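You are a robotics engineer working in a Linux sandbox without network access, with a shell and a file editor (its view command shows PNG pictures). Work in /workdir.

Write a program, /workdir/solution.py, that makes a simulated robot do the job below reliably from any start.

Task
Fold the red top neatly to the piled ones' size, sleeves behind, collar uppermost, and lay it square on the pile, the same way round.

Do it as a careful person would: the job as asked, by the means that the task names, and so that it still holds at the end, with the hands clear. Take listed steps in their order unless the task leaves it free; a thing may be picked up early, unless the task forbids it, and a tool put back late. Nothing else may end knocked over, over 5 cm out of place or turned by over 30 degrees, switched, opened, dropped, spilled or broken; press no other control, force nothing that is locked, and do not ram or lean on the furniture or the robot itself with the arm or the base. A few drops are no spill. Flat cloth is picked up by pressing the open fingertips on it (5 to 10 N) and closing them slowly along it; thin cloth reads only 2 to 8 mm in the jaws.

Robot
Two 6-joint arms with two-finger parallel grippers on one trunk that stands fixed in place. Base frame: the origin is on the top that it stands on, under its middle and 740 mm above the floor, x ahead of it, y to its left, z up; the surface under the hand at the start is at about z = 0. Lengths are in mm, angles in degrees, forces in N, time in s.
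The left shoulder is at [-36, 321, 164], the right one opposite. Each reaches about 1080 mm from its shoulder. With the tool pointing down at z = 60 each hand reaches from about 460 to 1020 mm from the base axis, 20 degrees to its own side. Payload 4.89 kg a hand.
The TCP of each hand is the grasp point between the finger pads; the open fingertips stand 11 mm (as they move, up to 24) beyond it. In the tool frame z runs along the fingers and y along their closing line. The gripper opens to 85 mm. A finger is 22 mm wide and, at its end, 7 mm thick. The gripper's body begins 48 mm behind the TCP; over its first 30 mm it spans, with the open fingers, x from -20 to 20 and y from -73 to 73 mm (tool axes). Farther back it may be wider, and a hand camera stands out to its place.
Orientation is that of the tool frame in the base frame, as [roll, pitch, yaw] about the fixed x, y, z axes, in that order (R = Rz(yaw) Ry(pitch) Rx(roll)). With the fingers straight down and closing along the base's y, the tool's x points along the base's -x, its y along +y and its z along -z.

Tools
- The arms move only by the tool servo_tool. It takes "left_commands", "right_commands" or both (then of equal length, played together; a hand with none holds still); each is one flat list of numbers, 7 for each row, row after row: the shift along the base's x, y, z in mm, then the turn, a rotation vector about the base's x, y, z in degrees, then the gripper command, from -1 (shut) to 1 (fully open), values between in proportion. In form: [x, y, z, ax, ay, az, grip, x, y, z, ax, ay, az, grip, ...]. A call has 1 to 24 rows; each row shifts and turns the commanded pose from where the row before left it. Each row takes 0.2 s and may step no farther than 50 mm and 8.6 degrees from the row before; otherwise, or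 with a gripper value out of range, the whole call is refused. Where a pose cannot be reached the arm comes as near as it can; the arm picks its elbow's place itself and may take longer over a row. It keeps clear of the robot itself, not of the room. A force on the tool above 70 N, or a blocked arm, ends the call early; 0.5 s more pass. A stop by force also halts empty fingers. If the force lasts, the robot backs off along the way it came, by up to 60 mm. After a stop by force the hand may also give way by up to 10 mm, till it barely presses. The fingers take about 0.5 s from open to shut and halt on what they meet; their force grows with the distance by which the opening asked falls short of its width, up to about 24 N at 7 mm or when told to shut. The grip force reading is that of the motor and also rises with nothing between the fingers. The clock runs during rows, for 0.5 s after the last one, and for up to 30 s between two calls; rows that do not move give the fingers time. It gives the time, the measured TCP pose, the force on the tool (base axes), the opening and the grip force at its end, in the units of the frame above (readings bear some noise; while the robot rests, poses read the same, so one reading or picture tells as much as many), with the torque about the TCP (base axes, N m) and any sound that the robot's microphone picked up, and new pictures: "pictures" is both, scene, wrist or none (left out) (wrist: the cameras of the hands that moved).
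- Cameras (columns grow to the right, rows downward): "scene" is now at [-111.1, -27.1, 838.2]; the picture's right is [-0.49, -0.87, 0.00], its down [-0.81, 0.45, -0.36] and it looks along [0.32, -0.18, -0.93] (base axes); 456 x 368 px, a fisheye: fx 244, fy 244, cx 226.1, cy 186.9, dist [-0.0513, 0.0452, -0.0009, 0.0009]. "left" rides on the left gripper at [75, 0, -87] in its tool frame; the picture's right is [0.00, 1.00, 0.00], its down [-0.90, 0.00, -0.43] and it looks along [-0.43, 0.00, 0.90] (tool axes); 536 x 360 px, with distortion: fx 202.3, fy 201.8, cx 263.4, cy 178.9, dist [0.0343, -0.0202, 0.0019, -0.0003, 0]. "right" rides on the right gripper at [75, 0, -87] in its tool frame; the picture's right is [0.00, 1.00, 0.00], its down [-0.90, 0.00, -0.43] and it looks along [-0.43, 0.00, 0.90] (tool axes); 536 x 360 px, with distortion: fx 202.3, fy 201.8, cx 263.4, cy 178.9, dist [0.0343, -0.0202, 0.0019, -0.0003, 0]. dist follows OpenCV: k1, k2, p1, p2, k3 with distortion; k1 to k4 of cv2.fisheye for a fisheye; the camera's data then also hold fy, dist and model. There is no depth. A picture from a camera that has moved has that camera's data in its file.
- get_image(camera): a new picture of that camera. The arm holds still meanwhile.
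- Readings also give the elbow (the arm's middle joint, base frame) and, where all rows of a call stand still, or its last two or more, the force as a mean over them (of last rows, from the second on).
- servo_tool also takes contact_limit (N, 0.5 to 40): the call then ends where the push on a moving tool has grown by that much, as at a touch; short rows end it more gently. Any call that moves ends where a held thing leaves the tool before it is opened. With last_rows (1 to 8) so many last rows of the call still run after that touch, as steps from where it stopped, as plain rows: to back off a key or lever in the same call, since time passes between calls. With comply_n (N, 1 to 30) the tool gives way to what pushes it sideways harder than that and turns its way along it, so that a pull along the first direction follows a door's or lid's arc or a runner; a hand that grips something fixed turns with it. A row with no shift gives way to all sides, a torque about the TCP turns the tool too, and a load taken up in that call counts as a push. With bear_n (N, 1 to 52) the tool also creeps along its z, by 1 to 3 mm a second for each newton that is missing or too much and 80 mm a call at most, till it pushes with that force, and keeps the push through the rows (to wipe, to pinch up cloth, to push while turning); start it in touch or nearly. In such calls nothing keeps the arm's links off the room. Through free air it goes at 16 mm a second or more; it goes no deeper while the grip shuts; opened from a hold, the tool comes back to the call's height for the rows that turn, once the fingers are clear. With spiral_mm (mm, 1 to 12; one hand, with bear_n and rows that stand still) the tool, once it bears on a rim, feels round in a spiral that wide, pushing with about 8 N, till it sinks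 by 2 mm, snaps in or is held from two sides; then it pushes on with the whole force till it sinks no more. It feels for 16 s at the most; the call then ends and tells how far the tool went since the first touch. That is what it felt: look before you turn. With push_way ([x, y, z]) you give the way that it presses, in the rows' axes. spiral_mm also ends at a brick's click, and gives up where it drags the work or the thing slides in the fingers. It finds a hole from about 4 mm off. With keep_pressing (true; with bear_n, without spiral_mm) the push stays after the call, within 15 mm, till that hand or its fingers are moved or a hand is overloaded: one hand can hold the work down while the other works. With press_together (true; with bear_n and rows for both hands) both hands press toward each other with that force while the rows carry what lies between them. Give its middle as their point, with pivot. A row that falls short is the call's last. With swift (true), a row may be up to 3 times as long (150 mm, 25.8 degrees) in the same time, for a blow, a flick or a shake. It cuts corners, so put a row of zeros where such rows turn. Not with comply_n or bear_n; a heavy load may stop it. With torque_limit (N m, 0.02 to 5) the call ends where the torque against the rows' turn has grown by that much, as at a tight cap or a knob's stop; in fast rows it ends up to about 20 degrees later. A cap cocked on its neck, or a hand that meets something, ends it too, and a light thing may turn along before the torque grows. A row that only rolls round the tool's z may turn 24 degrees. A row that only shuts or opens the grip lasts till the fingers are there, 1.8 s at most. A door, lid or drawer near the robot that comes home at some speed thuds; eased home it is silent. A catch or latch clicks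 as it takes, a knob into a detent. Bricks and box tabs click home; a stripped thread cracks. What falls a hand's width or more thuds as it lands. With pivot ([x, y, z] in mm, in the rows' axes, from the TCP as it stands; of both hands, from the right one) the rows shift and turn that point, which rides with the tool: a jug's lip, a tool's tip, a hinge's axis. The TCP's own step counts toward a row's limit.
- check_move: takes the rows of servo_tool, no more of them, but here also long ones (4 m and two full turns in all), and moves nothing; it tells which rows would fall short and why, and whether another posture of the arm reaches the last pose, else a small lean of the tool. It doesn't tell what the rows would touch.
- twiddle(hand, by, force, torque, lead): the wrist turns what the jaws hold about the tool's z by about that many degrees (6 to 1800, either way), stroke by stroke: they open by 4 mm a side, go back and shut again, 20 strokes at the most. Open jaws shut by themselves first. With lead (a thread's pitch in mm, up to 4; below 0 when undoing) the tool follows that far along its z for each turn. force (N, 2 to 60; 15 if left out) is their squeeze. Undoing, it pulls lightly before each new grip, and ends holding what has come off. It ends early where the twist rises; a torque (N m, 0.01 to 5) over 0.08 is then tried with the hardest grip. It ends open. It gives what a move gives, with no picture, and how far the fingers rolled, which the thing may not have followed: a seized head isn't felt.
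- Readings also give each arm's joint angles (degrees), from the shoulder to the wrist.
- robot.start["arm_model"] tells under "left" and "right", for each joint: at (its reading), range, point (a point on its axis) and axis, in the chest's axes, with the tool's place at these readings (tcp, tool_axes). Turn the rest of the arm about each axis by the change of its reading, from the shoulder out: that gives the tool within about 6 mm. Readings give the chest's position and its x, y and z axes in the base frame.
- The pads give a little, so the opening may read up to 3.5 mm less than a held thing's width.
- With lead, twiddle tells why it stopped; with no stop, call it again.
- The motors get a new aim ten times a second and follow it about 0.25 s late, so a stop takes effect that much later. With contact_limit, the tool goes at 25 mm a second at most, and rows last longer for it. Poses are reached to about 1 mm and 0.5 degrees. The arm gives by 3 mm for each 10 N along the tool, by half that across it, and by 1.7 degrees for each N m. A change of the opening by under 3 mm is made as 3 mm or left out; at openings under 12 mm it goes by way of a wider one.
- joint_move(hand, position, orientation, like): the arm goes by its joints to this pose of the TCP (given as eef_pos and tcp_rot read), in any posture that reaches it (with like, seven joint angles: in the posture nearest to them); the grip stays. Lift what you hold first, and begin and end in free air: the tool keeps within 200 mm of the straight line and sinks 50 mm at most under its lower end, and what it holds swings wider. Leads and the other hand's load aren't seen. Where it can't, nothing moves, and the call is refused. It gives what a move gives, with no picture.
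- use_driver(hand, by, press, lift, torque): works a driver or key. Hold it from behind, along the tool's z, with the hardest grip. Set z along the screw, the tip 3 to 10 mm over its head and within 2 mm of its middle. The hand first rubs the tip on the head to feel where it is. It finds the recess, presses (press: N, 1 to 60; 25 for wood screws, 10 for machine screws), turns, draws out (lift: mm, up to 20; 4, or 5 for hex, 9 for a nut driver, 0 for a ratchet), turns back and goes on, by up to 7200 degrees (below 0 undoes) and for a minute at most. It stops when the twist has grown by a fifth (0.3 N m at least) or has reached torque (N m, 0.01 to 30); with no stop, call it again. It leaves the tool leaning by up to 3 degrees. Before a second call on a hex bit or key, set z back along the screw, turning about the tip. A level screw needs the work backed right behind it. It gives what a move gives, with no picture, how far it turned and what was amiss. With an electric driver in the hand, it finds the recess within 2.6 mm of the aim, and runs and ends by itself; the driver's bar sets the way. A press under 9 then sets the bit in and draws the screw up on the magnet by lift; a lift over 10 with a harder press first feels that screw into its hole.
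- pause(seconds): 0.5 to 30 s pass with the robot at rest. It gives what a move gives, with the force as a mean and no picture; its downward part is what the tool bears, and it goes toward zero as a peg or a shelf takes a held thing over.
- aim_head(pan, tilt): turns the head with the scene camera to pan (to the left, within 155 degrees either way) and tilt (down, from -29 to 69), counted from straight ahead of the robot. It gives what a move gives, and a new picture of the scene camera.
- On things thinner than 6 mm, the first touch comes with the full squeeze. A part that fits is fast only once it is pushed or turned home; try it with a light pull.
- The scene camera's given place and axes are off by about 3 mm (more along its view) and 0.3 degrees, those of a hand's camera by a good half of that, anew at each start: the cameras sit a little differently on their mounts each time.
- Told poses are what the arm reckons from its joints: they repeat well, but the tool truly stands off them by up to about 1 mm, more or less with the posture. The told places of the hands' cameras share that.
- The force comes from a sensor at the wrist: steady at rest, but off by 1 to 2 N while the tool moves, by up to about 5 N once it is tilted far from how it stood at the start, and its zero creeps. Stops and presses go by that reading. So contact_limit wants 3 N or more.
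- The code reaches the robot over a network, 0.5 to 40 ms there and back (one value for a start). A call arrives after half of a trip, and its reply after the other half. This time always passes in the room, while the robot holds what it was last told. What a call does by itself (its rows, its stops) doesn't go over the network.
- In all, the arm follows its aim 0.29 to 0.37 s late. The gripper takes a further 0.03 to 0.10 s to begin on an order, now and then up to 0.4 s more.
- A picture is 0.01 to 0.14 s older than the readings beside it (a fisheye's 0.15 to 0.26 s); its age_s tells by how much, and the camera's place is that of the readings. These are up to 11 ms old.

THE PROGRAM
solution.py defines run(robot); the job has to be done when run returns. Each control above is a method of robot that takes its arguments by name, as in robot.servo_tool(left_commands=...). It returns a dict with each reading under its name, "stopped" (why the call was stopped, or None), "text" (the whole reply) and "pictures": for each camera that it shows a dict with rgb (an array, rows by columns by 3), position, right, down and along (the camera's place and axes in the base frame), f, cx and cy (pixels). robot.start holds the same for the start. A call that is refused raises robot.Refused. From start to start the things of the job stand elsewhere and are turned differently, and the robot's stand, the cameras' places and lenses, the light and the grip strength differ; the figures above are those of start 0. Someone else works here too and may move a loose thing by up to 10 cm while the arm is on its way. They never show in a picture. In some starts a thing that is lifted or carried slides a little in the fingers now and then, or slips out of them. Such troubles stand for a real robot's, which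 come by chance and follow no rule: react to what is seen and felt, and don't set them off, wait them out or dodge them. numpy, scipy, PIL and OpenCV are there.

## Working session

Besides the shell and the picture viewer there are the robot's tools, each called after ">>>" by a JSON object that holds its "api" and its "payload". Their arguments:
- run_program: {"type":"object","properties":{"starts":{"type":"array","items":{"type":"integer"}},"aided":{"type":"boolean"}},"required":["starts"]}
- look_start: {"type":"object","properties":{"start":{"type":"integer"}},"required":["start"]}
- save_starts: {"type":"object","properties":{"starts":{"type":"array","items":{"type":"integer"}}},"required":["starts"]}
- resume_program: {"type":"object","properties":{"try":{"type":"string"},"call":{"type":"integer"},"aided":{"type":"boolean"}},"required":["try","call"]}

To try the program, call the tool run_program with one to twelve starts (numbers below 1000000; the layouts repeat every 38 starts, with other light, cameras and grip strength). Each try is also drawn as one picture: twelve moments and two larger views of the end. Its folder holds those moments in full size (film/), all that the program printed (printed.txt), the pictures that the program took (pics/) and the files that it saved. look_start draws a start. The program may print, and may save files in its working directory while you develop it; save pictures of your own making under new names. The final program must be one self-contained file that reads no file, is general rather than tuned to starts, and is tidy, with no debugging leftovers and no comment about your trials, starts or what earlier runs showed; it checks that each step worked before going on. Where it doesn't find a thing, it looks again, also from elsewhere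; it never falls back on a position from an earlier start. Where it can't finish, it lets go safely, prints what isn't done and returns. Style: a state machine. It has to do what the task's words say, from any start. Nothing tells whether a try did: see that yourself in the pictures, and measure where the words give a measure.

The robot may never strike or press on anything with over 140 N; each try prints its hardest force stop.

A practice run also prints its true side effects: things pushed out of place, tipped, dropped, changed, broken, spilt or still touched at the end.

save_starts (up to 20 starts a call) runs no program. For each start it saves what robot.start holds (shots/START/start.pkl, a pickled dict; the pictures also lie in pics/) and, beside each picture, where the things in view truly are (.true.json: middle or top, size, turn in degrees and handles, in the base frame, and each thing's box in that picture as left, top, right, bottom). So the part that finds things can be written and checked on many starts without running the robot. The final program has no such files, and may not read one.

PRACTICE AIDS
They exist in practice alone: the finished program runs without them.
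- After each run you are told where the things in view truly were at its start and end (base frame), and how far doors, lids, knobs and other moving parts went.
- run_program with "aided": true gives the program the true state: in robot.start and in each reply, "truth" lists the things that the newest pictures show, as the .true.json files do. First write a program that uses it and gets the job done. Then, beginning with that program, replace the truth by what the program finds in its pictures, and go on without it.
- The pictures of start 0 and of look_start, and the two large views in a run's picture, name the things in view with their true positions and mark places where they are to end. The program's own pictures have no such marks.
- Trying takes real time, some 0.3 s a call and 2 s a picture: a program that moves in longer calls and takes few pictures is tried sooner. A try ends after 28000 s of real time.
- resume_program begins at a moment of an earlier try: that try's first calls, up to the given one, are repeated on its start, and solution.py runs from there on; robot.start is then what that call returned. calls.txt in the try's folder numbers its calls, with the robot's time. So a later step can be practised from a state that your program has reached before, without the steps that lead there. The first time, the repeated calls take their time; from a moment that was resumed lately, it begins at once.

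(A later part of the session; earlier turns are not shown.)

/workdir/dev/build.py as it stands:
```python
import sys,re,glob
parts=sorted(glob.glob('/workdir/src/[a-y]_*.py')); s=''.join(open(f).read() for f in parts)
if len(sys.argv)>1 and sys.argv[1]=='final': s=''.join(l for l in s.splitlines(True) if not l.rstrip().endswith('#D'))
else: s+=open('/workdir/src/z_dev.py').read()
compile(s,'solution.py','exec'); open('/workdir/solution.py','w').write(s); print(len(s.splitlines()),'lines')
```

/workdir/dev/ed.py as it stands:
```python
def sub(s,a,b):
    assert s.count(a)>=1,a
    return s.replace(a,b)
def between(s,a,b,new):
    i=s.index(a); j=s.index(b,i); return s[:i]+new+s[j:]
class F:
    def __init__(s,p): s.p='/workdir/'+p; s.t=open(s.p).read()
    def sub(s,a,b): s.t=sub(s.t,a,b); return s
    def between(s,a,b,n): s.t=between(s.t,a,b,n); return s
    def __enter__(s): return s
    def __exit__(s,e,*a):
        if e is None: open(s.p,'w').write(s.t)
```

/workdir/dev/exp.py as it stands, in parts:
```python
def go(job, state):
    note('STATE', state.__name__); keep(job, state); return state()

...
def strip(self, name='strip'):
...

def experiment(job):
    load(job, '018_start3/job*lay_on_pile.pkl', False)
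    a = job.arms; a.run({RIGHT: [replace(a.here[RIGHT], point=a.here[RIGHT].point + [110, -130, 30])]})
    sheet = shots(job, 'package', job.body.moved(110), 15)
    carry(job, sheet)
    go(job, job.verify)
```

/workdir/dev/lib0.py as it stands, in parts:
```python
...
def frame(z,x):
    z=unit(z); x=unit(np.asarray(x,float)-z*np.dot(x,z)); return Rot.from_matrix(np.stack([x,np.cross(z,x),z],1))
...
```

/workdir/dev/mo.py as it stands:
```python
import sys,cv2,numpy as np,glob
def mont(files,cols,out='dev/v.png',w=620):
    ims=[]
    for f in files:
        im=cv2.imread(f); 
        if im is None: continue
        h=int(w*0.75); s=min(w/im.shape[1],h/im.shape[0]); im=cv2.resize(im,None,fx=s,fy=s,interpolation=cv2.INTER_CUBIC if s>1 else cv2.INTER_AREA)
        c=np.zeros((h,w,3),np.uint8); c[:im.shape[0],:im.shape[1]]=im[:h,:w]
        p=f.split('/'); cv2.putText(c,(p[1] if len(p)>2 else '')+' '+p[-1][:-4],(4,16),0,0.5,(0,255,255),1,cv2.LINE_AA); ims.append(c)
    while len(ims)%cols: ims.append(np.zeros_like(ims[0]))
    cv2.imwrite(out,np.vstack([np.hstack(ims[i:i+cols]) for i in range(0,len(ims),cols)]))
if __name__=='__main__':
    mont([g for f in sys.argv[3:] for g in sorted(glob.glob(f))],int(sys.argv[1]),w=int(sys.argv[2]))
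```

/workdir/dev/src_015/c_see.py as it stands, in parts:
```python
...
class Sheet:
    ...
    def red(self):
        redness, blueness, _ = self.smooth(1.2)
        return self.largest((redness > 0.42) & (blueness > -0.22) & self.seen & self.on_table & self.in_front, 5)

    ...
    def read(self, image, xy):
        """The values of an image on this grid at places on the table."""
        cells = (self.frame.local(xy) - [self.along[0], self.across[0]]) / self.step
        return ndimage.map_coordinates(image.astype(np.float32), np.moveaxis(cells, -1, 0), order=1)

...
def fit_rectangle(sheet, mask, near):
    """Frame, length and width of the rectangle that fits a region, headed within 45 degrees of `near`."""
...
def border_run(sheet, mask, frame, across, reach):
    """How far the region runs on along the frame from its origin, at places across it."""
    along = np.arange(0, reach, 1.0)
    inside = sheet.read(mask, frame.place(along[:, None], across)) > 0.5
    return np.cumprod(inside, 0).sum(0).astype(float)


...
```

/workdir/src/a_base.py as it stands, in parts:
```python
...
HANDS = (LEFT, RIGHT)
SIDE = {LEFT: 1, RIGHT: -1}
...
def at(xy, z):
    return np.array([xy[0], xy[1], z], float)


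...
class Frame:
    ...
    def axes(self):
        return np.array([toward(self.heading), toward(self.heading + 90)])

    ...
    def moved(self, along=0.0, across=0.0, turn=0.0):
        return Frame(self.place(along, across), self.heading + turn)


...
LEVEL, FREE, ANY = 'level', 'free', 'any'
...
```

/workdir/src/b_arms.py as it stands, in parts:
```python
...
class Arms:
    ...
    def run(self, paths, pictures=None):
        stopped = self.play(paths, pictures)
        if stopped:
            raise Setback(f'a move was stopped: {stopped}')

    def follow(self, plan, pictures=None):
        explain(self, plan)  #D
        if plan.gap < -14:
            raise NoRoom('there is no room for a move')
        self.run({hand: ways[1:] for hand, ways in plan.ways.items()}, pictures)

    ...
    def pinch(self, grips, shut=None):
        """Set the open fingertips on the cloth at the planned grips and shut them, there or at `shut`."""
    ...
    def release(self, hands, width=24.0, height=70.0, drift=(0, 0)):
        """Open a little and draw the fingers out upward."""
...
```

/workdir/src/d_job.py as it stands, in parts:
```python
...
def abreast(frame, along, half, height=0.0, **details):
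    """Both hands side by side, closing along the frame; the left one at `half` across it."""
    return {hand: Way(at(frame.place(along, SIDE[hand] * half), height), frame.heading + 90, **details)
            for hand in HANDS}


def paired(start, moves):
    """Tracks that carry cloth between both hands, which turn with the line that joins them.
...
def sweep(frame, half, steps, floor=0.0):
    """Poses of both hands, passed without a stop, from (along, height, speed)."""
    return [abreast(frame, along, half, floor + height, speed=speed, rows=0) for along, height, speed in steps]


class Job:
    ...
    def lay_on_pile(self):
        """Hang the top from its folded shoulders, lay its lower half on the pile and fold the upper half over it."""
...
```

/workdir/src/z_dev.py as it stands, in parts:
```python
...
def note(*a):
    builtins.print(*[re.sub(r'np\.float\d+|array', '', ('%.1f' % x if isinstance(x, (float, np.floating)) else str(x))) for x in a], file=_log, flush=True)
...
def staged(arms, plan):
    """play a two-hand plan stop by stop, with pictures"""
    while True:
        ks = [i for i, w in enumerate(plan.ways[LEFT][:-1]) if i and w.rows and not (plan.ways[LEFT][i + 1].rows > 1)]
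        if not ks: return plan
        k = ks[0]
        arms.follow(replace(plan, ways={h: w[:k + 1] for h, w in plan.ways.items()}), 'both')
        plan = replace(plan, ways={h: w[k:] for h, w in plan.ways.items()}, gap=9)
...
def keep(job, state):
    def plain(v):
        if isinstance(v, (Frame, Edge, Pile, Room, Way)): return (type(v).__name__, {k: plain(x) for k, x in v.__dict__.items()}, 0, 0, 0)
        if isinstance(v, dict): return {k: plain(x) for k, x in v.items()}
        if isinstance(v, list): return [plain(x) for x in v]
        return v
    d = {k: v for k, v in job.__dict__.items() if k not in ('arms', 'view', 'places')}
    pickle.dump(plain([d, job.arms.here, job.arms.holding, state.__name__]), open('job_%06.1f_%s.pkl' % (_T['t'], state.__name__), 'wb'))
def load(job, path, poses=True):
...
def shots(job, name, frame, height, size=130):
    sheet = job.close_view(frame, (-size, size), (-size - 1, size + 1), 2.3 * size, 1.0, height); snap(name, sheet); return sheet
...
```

```bash
cd /workdir; cut -c1-200 runs/022_start3/log.txt | grep -v "^      T\|seam" | tail -45; python3 dev/mo.py 4 470 runs/022_start3/s0*.png runs/022_start3/pics/*right.png
```

```text
#1 servo4 t=122.2 r=14 [139. 293. 126.] w25.0 f[ 1. -1. -0.] [145.  86. 152.] w25.0 f[-0.  3. -1.]
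#2 servo8 t=125.6 r=22 [449. 470. 354.] w25.0 f[-1. -1. -1.] [213.  99. 211.] w85.0 f[-0.  1. -1.]
pack Frame(origin=([147., 162.]), heading=(126.16493968561733)) 179.5 195.5
edge {'left': (93.0), 'right': (99.0)}
carry 454.1 -12.2 [([-8.,  0.]), ([-11.,   6.])]
  plan 217 -27 -26.9 body-shoulder left 9 10 [154. 274.  24.] [40. 30.] [ -25.  -13.  153.   90.   98. -173.]
  plan 273 -34 -33.7 wrist/upper right 17 18 [ 34. 194.  24.] [-4. -3.] [ 81.  27. 104. 135.  86.  45.]
Traceback (most recent call last):
  File "solution.py", line 1606, in run
    exec(open('/workdir/dev/exp.py').read(), globals()); experiment(job)
                                                         ~~~~~~~~~~^^^^^
  File "<string>", line 123, in experiment
  File "<string>", line 115, in carry
  File "solution.py", line 643, in pinch
    self.travel({**idle, **{hand: way.raised(24) for hand, way in grips.items()}})
    ~~~~~~~~~~~^^^^^^^^^^^^^^^^^^^^^^^^^^^^^^^^^^^^^^^^^^^^^^^^^^^^^^^^^^^^^^^^^^^
  File "solution.py", line 618, in travel
    self.follow(self.route({hand: goals[hand]}), pictures)
    ~~~~~~~~~~~^^^^^^^^^^^^^^^^^^^^^^^^^^^^^^^^^^^^^^^^^^^
  File "solution.py", line 567, in follow
    raise NoRoom('there is no room for a move')
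<run_path>.NoRoom: there is no room for a move
```

View /workdir/dev/v.png

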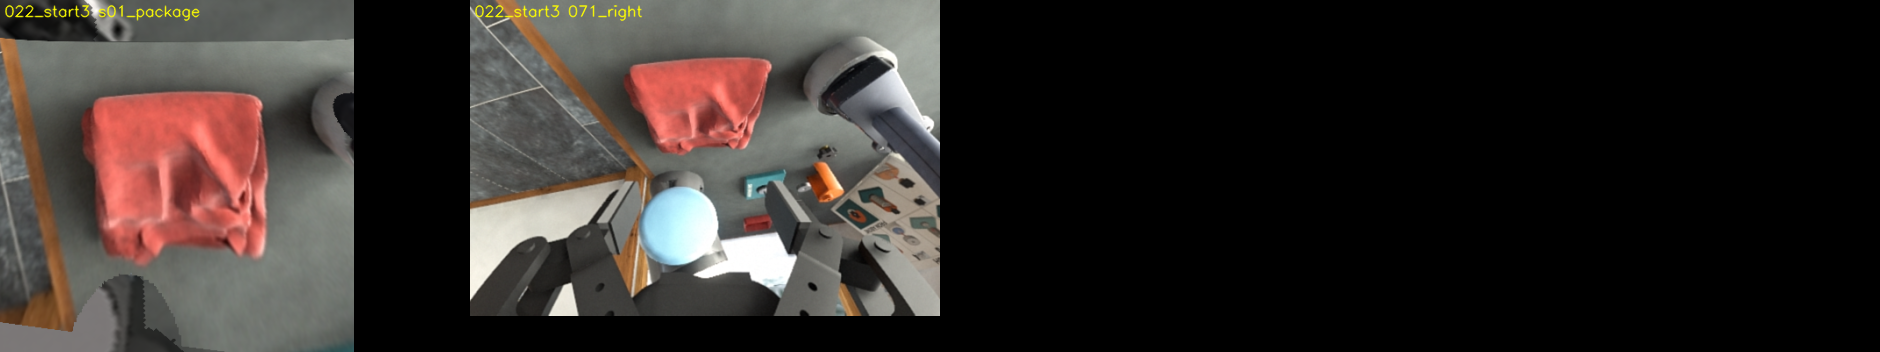

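```bash
cd /workdir; cat > /tmp/e.py <<'EOF'
exec(open('/workdir/dev/ed.py').read())
with F('dev/exp.py') as f:
    f.t = f.t[:f.t.index("def experiment")] + '''def lay(self, acr, tops, hems, half=66, bite=24, land=78, mid=0):
    arms, body, pile = self.arms, self.body.moved(across=mid), self.room.pile
    top = {h: np.interp(mid + self.side * SIDE[h] * half, acr, tops) for h in HANDS}
    along = np.mean(list(top.values())) - bite
    hang = along - np.median(hems) + 4
    grips = {h: abreast(body, top[h] - bite + 20, self.side * half, 0.5, lean=LEVEL, width=40)[h] for h in HANDS}
    shut = {h: abreast(body, top[h] - bite, self.side * half, 0.5)[h].point for h in HANDS}
    across = -self.side * (half + 2)
    moves = sweep(body, self.side * (half + 2), ((along - 20, 70, 40), (along - 130, 250, 50), (150, hang + 30, 50), (170, hang + 100, 50)))
    moves += [abreast(pile.frame, land, across, pile.height + hang + 70, speed=45), abreast(pile.frame, land, across, pile.height + hang + 45, rows=5)]
    rest = hang - (land + 90)
    moves += sweep(pile.frame, across, ((land - 4, hang - 3, 20), (land - 45, hang - 25, 22), (land - 110, hang - 72, 28), (-135, rest - 12, 28)), pile.height)
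    moves[-1] = {hand: replace(way, rows=1) for hand, way in moves[-1].items()}
    end = -82 + rest - 25 + 4
    note('hang', hang, 'rest', rest, 'end', end)
    moves += sweep(pile.frame, across, ((-70, rest - 12, 28), (-82 + 0.42 * rest, 0.76 * rest, 28)), pile.height)
    moves += [abreast(pile.frame, end - back, across, pile.height + height, speed=22, rows=0, liked=40 * pile.frame.axes[0]) for back, height in ((22, 75), (0, 24))]
    tracks = paired(grips, moves)
    plan = arms.plan({h: [grips[h], *tracks[h]] for h in HANDS}, (0, 180))
    note('lay', plan.cost, plan.gap, [w[-1].lean for w in plan.ways.values()])
    arms.pinch({h: w[0] for h, w in plan.ways.items()}, shut)
    arms.follow(staged(arms, plan), 'both')
    arms.release(HANDS, 25, drift=55 * pile.frame.axes[0])

def experiment(job):
    load(job, '018_start3/job*lay_on_pile.pkl')
    sheet, mask, alongs, sides, acr, tops, hems = strip(job)
    lay(job, acr, tops, hems, mid=8)
    go(job, job.verify)
'''
EOF
python3 /tmp/e.py; python3 dev/build.py
```

```text
1609 lines
```

>>> {"api": "resume_program", "payload": {"try": "018_start3", "call": 44, "aided": true}}

```text
start 3: the program ran to its end; ended at 135 s after 10 calls; force stops 0; side effects: none; picture: runs/023_start3/film.png
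truly, at the start (base frame, mm): red thermal top middle [220.0, -11.0, 27.0], its own corners (two of the hem, then the upper outer ends) [[277.0, -89.0, 2.0], [126.0, 83.0, 4.0], [205.0, 39.0, 1.0], [237.0, -17.0, 1.0]], the middle of its top edge [130.0, -13.0, 2.0], 16% lying open; folded blue thermal top middle [461.0, -234.0, 39.0], turned 108.0 degrees; folded green thermal top middle [464.0, -245.0, 13.0], turned 106.0 degrees
truly, at the end (base frame, mm): red thermal top middle [451.0, -241.0, 48.0], its own corners (two of the hem, then the upper outer ends) [[340.0, -150.0, 14.0], [366.0, -383.0, 10.0], [492.0, -361.0, 35.0], [402.0, -147.0, 64.0]], the middle of its top edge [376.0, -283.0, 74.0], 30% lying open; folded blue thermal top middle [461.0, -234.0, 39.0], turned 108.0 degrees; folded green thermal top middle [464.0, -245.0, 13.0], turned 106.0 degrees
```

```bash
cd /workdir; cut -c1-200 runs/023_start3/log.txt | grep -v "seam" | tail -30; python3 dev/mo.py 4 470 runs/023_start3/s0*.png runs/023_start3/pics/*right.png runs/023_start3/pics/*scene.png
```

```text
#1 servo1 t=111.1 r=233 [450. 470. 354.] w21.4 f[-2. -0. -1.] [208.  74. 243.] w85.0 f[ 0. -0. -0.]
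      T [ 98. 167.  10.] [166. 202.   5.] [241. -35.  20.] [319.   4.  22.] neck [293. -84.   2.] 0.4
sides [[  0.  87.  92.  94.  95.  95.  93.  93.  99. 106. 111. 110. 107. 102.  99.  99.  96.  93.  96.  92.  75.   0.]
 [  0. 100. 106. 106. 107. 105. 103. 103. 101. 100.  97.  92.  88.  85.  80.  79.  77.  77.  83.  85.  15.   0.]]
tops [300. 300. 300. 407. 413. 402. 401. 399. 399. 401. 402. 404. 408. 415. 415. 410. 407. 402. 396. 382. 300.]
hems [ 20.   7.  11.  11.  14.  16.  17.  17.  17.  17.  19.  19.  17.  17.  17.  11.   6.   7.   8.  38. 100.]
hang 368.2 rest 200.2 end 97.2
lay 16.7 15.8 [([-30.,   0.]), ([-15., -13.])]
#2 servo9 t=114.7 r=239 [364. -34.  48.] w39.8 f[-1. -1. -0.] [ 258. -116.   47.] w40.2 f[-0. -0.  0.]
      T [ 98. 167.  10.] [166. 202.   5.] [241. -35.  20.] [319.   4.  22.] neck [293. -84.   2.] 0.4
#3 servo5 t=116.6 r=253 [355. -17.  27.] w1.6 f[ 0. -2.  5.] [ 248. -100.   28.] w2.3 f[ 1. -2.  7.]
      T [ 99. 164.  10.] [168. 199.   5.] [249. -36.  17.] [323.   2.  20.] neck [294. -78.   5.] 0.4
#4 servo24 t=122.0 r=288 [ 367. -191.  504.] w1.6 f[-1. -1.  0.] [ 404. -327.  502.] w2.3 f[ 0.  0. -0.]
      T [ 342. -168.   68.] [ 365. -368.   29.] [ 431. -339.  363.] [ 364. -168.  410.] neck [ 395. -278.  474.] 0.1
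#5 servo3 t=123.3 r=298 [ 367. -191.  488.] w1.6 f[-1. -0. -0.] [ 404. -327.  486.] w2.3 f[ 0.  1. -1.]
      T [ 369. -180.   55.] [ 363. -374.   13.] [ 431. -341.  348.] [ 366. -170.  394.] neck [ 396. -278.  459.] 0.1
#6 servo13 t=126.6 r=318 [ 574. -137.  264.] w1.6 f[-1. -0. -1.] [ 610. -273.  261.] w2.3 f[-0.  0. -0.]
      T [ 340. -152.   14.] [ 366. -383.    9.] [ 615. -308.  121.] [ 560. -110.  174.] neck [ 602. -224.  234.] 0.4
#7 servo13 t=129.9 r=341 [ 339. -198.   97.] w1.6 f[-2. -1.  1.] [ 379. -336.   99.] w2.3 f[0. 2. 0.]
      T [ 340. -150.   14.] [ 366. -383.    9.] [ 491. -361.   34.] [ 400. -146.   64.] neck [ 374. -282.   80.] 0.3
#8 servo4 t=131.6 r=351 [ 289. -209.  172.] w25.0 f[-2.  0.  0.] [ 327. -348.  171.] w25.4 f[ 0.  0. -0.]
      T [ 340. -150.   14.] [ 366. -383.   10.] [ 492. -361.   35.] [ 402. -147.   64.] neck [ 376. -283.   74.] 0.3
STATE verify
#9 servo6 t=133.9 r=355 [450. 469. 354.] w25.0 f[-1. -0. -1.] [ 462. -241.  268.] w84.6 f[ 0. -0.  0.]
      T [ 340. -150.   14.] [ 366. -383.   10.] [ 492. -361.   35.] [ 402. -147.   64.] neck [ 376. -283.   74.] 0.3
FINAL [15. -5.] -3.5 179.7 254.9
#10 servo2 t=135.2 r=357 [451. 470. 354.] w25.0 f[-0. -0. -1.] [ 451. -471.  339.] w84.6 f[-1. -1. -0.]
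      T [ 340. -150.   14.] [ 366. -383.   10.] [ 492. -361.   35.] [ 402. -147.   64.] neck [ 376. -283.   74.] 0.3
```

View /workdir/dev/v.png

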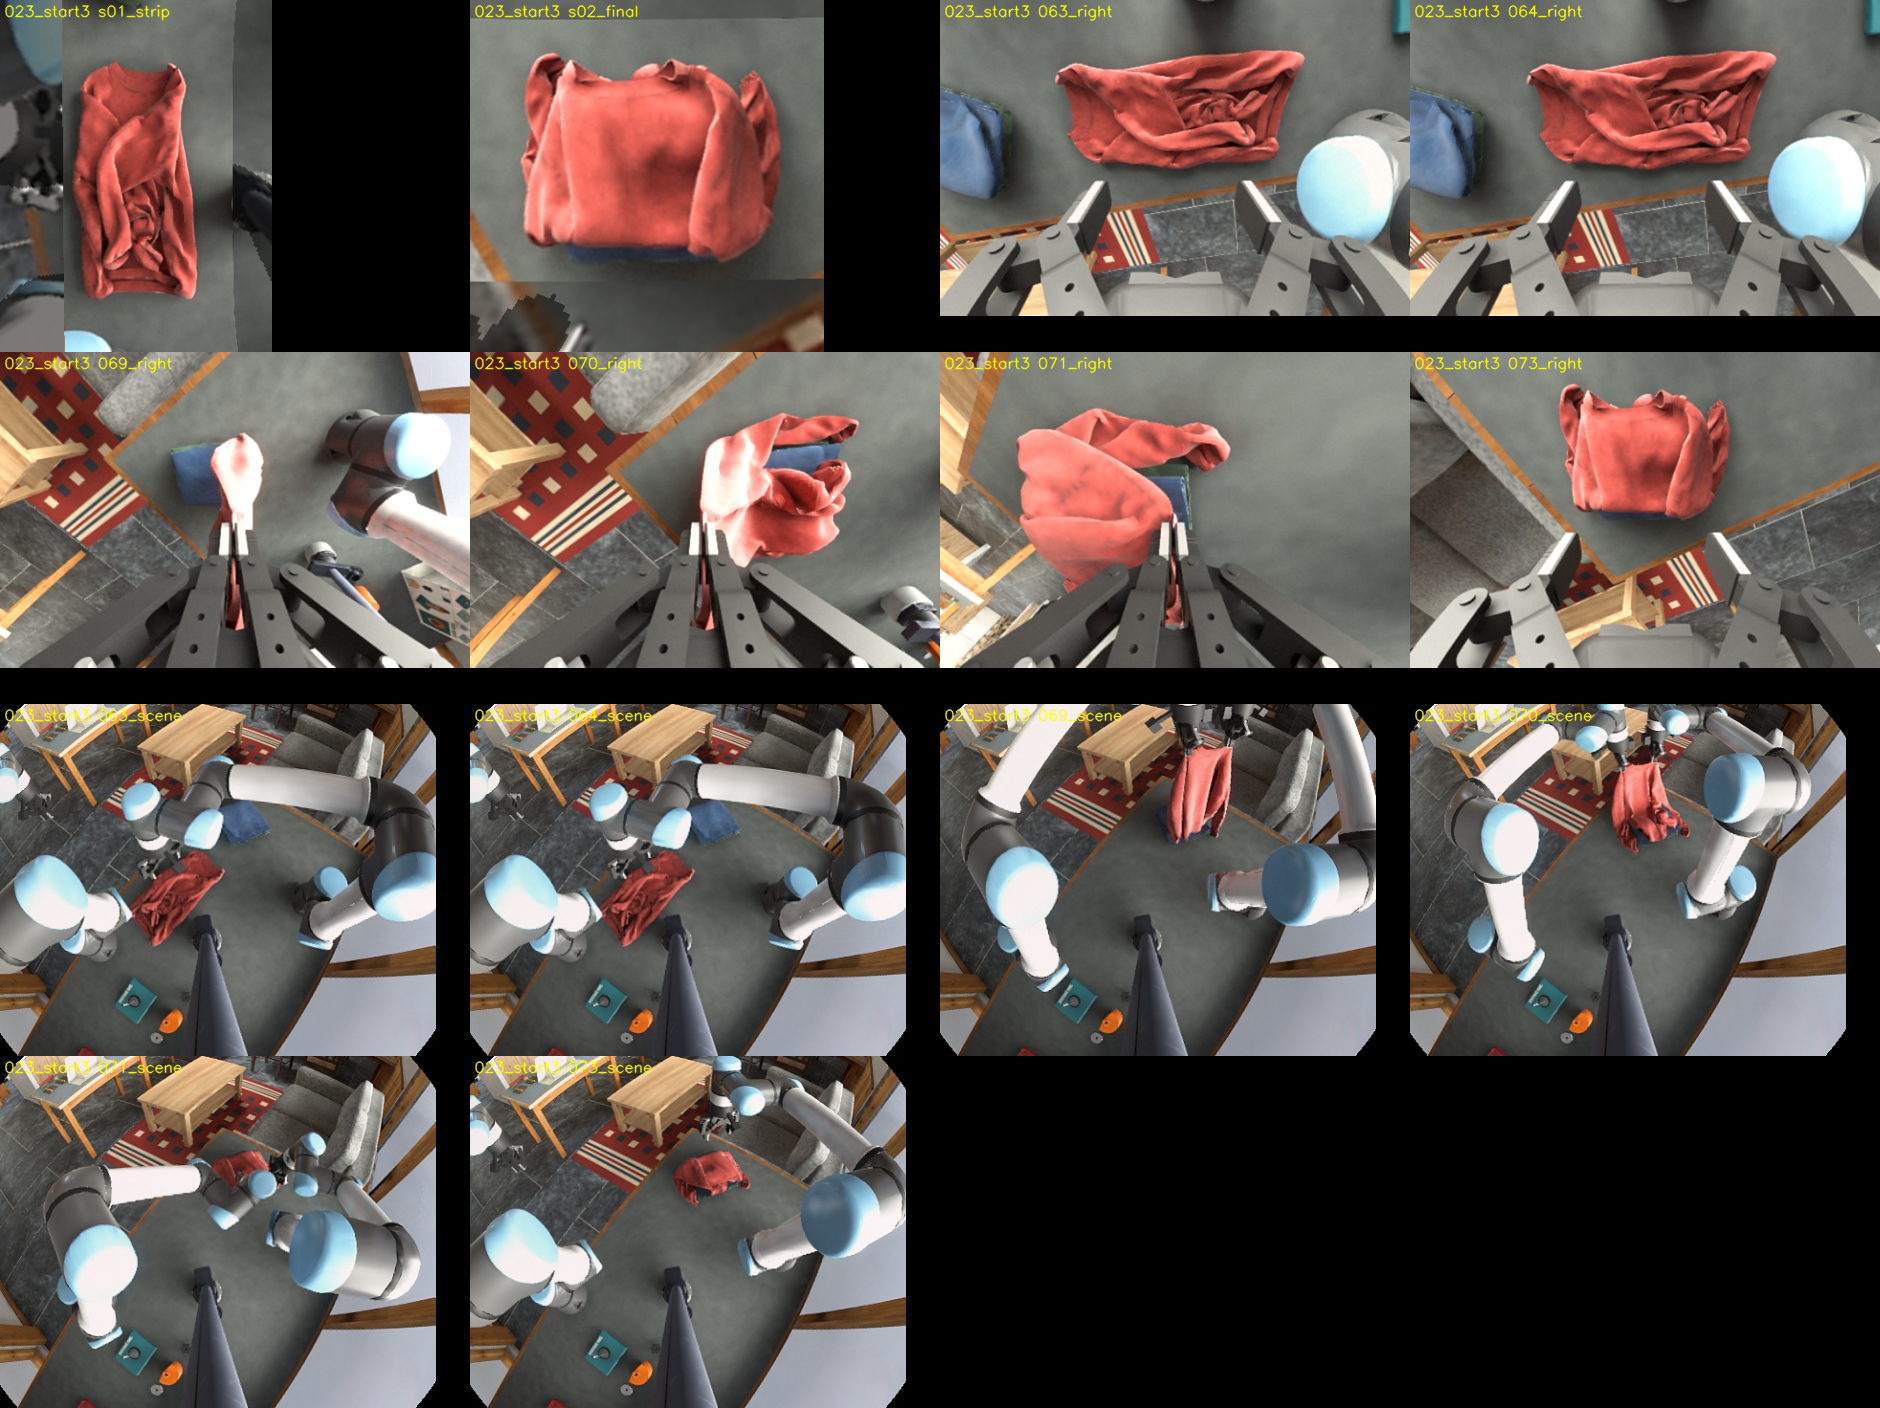

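```bash
cd /workdir; cat > /tmp/e.py <<'EOF'
exec(open('/workdir/dev/ed.py').read())
with F('dev/exp.py') as f:
    f.t = f.t[:f.t.index("def experiment")] + '''def edge_grips(frame, edges, across, bite, width):
    """closing along the frame at an edge that lies ahead"""
    grips = {h: abreast(frame, edges[h] - bite + width / 2, across, 0.5, lean=LEVEL, width=width)[h] for h in HANDS}
    return grips, {h: abreast(frame, edges[h] - bite, across, 0.5)[h].point for h in HANDS}

def brush_off(arms, out, width=22, run=45, rise=3):
    arms.holding.clear()
    arms.run({h: [replace(arms.here[h], point=arms.here[h].point + at(d * out, z), width=width, speed=18) for d, z in ((1, 0), (2, 0), (run, rise))] for h in HANDS})
    arms.release(HANDS, width, drift=10 * out)

def hem_up(self, acr, tops, hems, half=70, bite=28, mid=0, short=6):
    arms, body = self.arms, self.body.moved(across=mid)
    back = body.moved(turn=180)
    edges = {h: -np.interp(mid + self.side * SIDE[h] * half, acr, hems) for h in HANDS}
    grips, shut = edge_grips(back, edges, -self.side * half, bite, 44)
    start = bite - np.mean(list(edges.values()))
    end = np.mean(np.interp([mid - half, mid + half], acr, tops)) - short - bite + 8
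    r = (end - start) / 2
    moves = [abreast(body, start + t * (end - start), self.side * (half + 2), z, speed=35, rows=0, liked=p * body.axes[0] if p else None)
             for t, z, p in ((.08, 50, 0), (.3, 130, 0), (.55, r - 10, 0), (.85, 90, 0), (1, 20, 20))]
    tracks = paired(grips, moves)
    plan = arms.plan({h: [grips[h], *tracks[h]] for h in HANDS}, (0, 180))
    note('hem up', plan.cost, plan.gap, [w[-1].lean for w in plan.ways.values()])
    arms.pinch({h: w[0] for h, w in plan.ways.items()}, shut)
    arms.follow(plan)
    brush_off(arms, body.axes[0])

def flip(self, sheet, half=70, bite=34):
    arms, pile = self.arms, self.room.pile
    mask = sheet.red()
    pack, long, wide = fit_rectangle(sheet, mask, self.body.heading)
    across = self.side * half
    edge = {h: border_run(sheet, mask, pack, np.array([SIDE[h] * across]), 160)[0] for h in HANDS}; note('pack', pack, long, wide, 'edge', edge)
    grips, shut = edge_grips(pack, edge, across, bite, 50)
    a = np.mean(list(edge.values())) - bite
    hang = a + long / 2 + 5
    moves = sweep(pack, self.side * (half + 2), ((a - 15, 60, 30), (a - 90, hang + 10, 40), (a - 130, hang + 75, 50)))
    across = -self.side * (half + 2)
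    moves += [abreast(pile.frame, -92, across, pile.height + hang + 40, speed=45), abreast(pile.frame, -92, across, pile.height + hang + 25, rows=3)]
    end = -100 + hang - 10
    moves += sweep(pile.frame, across, ((-88, hang - 5, 20), (-55, hang - 24, 25), (end - 40, 72, 25)), pile.height)
    moves += [abreast(pile.frame, end, across, pile.height + 14, speed=22, rows=0, liked=20 * pile.frame.axes[0])]
    tracks = paired(grips, moves)
    plan = arms.plan({h: [grips[h], *tracks[h]] for h in HANDS}, (0, 180))
    note('carry', plan.cost, plan.gap, [w[-1].lean for w in plan.ways.values()], 'hang', hang)
    arms.pinch({h: w[0] for h, w in plan.ways.items()}, shut)
    arms.follow(staged(arms, plan), 'both')
    brush_off(arms, pile.frame.axes[0], 26)

def experiment(job):
    load(job, '018_start3/job*lay_on_pile.pkl')
    sheet, mask, alongs, sides, acr, tops, hems = strip(job)
    hem_up(job, acr, tops, hems, mid=4)
    sheet = shots(job, 'package', job.body.moved(310), 15); keep(job, job.lay_on_pile)
    flip(job, sheet)
    go(job, job.verify)
'''
EOF
python3 /tmp/e.py; python3 dev/build.py
```

```text
1609 lines
```

>>> {"api": "resume_program", "payload": {"try": "018_start3", "call": 44, "aided": true}}

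```text
start 3: the program ran to its end; ended at 111 s after 1 calls; force stops 0; side effects: none; picture: runs/024_start3/film.png
truly, at the start (base frame, mm): red thermal top middle [220.0, -11.0, 27.0], its own corners (two of the hem, then the upper outer ends) [[277.0, -89.0, 2.0], [126.0, 83.0, 4.0], [205.0, 39.0, 1.0], [237.0, -17.0, 1.0]], the middle of its top edge [130.0, -13.0, 2.0], 16% lying open; folded blue thermal top middle [461.0, -234.0, 39.0], turned 108.0 degrees; folded green thermal top middle [464.0, -245.0, 13.0], turned 106.0 degrees
truly, at the end (base frame, mm): red thermal top middle [197.0, 101.0, 11.0], its own corners (two of the hem, then the upper outer ends) [[98.0, 167.0, 10.0], [166.0, 202.0, 5.0], [241.0, -35.0, 20.0], [319.0, 4.0, 22.0]], the middle of its top edge [293.0, -84.0, 2.0], 40% lying open
EXC
```

```bash
cd /workdir; cut -c1-200 runs/024_start3/log.txt | grep -v "seam\|^      T" | tail -30; rm -f dev/v.png; python3 dev/mo.py 4 470 runs/024_start3/s0[2-9]*.png $(ls runs/024_start3/pics/*right.png | tail -4) $(ls runs/024_start3/pics/*scene.png | tail -3 | head -2)
```

```text
#1 servo1 t=111.0 r=11 [450. 470. 354.] w21.4 f[-1. -0. -1.] [208.  74. 243.] w85.0 f[-0.  0. -0.]
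sides [[  0.  87.  92.  93.  95.  95.  93.  95.  99. 107. 111. 110. 108. 102. 101. 100.  96.  94.  96.  92.  75.   0.]
 [  0. 100. 106. 104. 107. 105. 103. 101. 101. 100.  97.  92.  88.  85.  80.  78.  77.  77.  83.  85.  15.   0.]]
tops [300. 300. 300. 408. 413. 402. 401. 399. 399. 401. 402. 404. 408. 415. 415. 410. 407. 402. 396. 382. 300.]
hems [ 20.   7.  11.  11.  14.  16.  17.  17.  17.  17.  19.  19.  19.  17.  17.  11.   6.   7.   8.  32. 100.]
hem up 458.1 -12.3 [([11., -6.]), ([  8., -13.])]
  plan 189 -20 -20.2 body-shoulder left 9 10 [158. 288.  24.] [42. 27.] [ -25.  -11.  152.   91.   96. -175.]
  plan 374 -29 -28.8 wrist/upper right 16 17 [ 42. 209.  24.] [-8. -5.] [ 83.  28. 104. 139.  82.  49.]
Traceback (most recent call last):
  File "solution.py", line 1606, in run
    exec(open('/workdir/dev/exp.py').read(), globals()); experiment(job)
                                                         ~~~~~~~~~~^^^^^
  File "<string>", line 195, in experiment
  File "<string>", line 166, in hem_up
  File "solution.py", line 643, in pinch
    self.travel({**idle, **{hand: way.raised(24) for hand, way in grips.items()}})
    ~~~~~~~~~~~^^^^^^^^^^^^^^^^^^^^^^^^^^^^^^^^^^^^^^^^^^^^^^^^^^^^^^^^^^^^^^^^^^^
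  File "solution.py", line 618, in travel
    self.follow(self.route({hand: goals[hand]}), pictures)
    ~~~~~~~~~~~^^^^^^^^^^^^^^^^^^^^^^^^^^^^^^^^^^^^^^^^^^^
  File "solution.py", line 567, in follow
    raise NoRoom('there is no room for a move')
<run_path>.NoRoom: there is no room for a move
```

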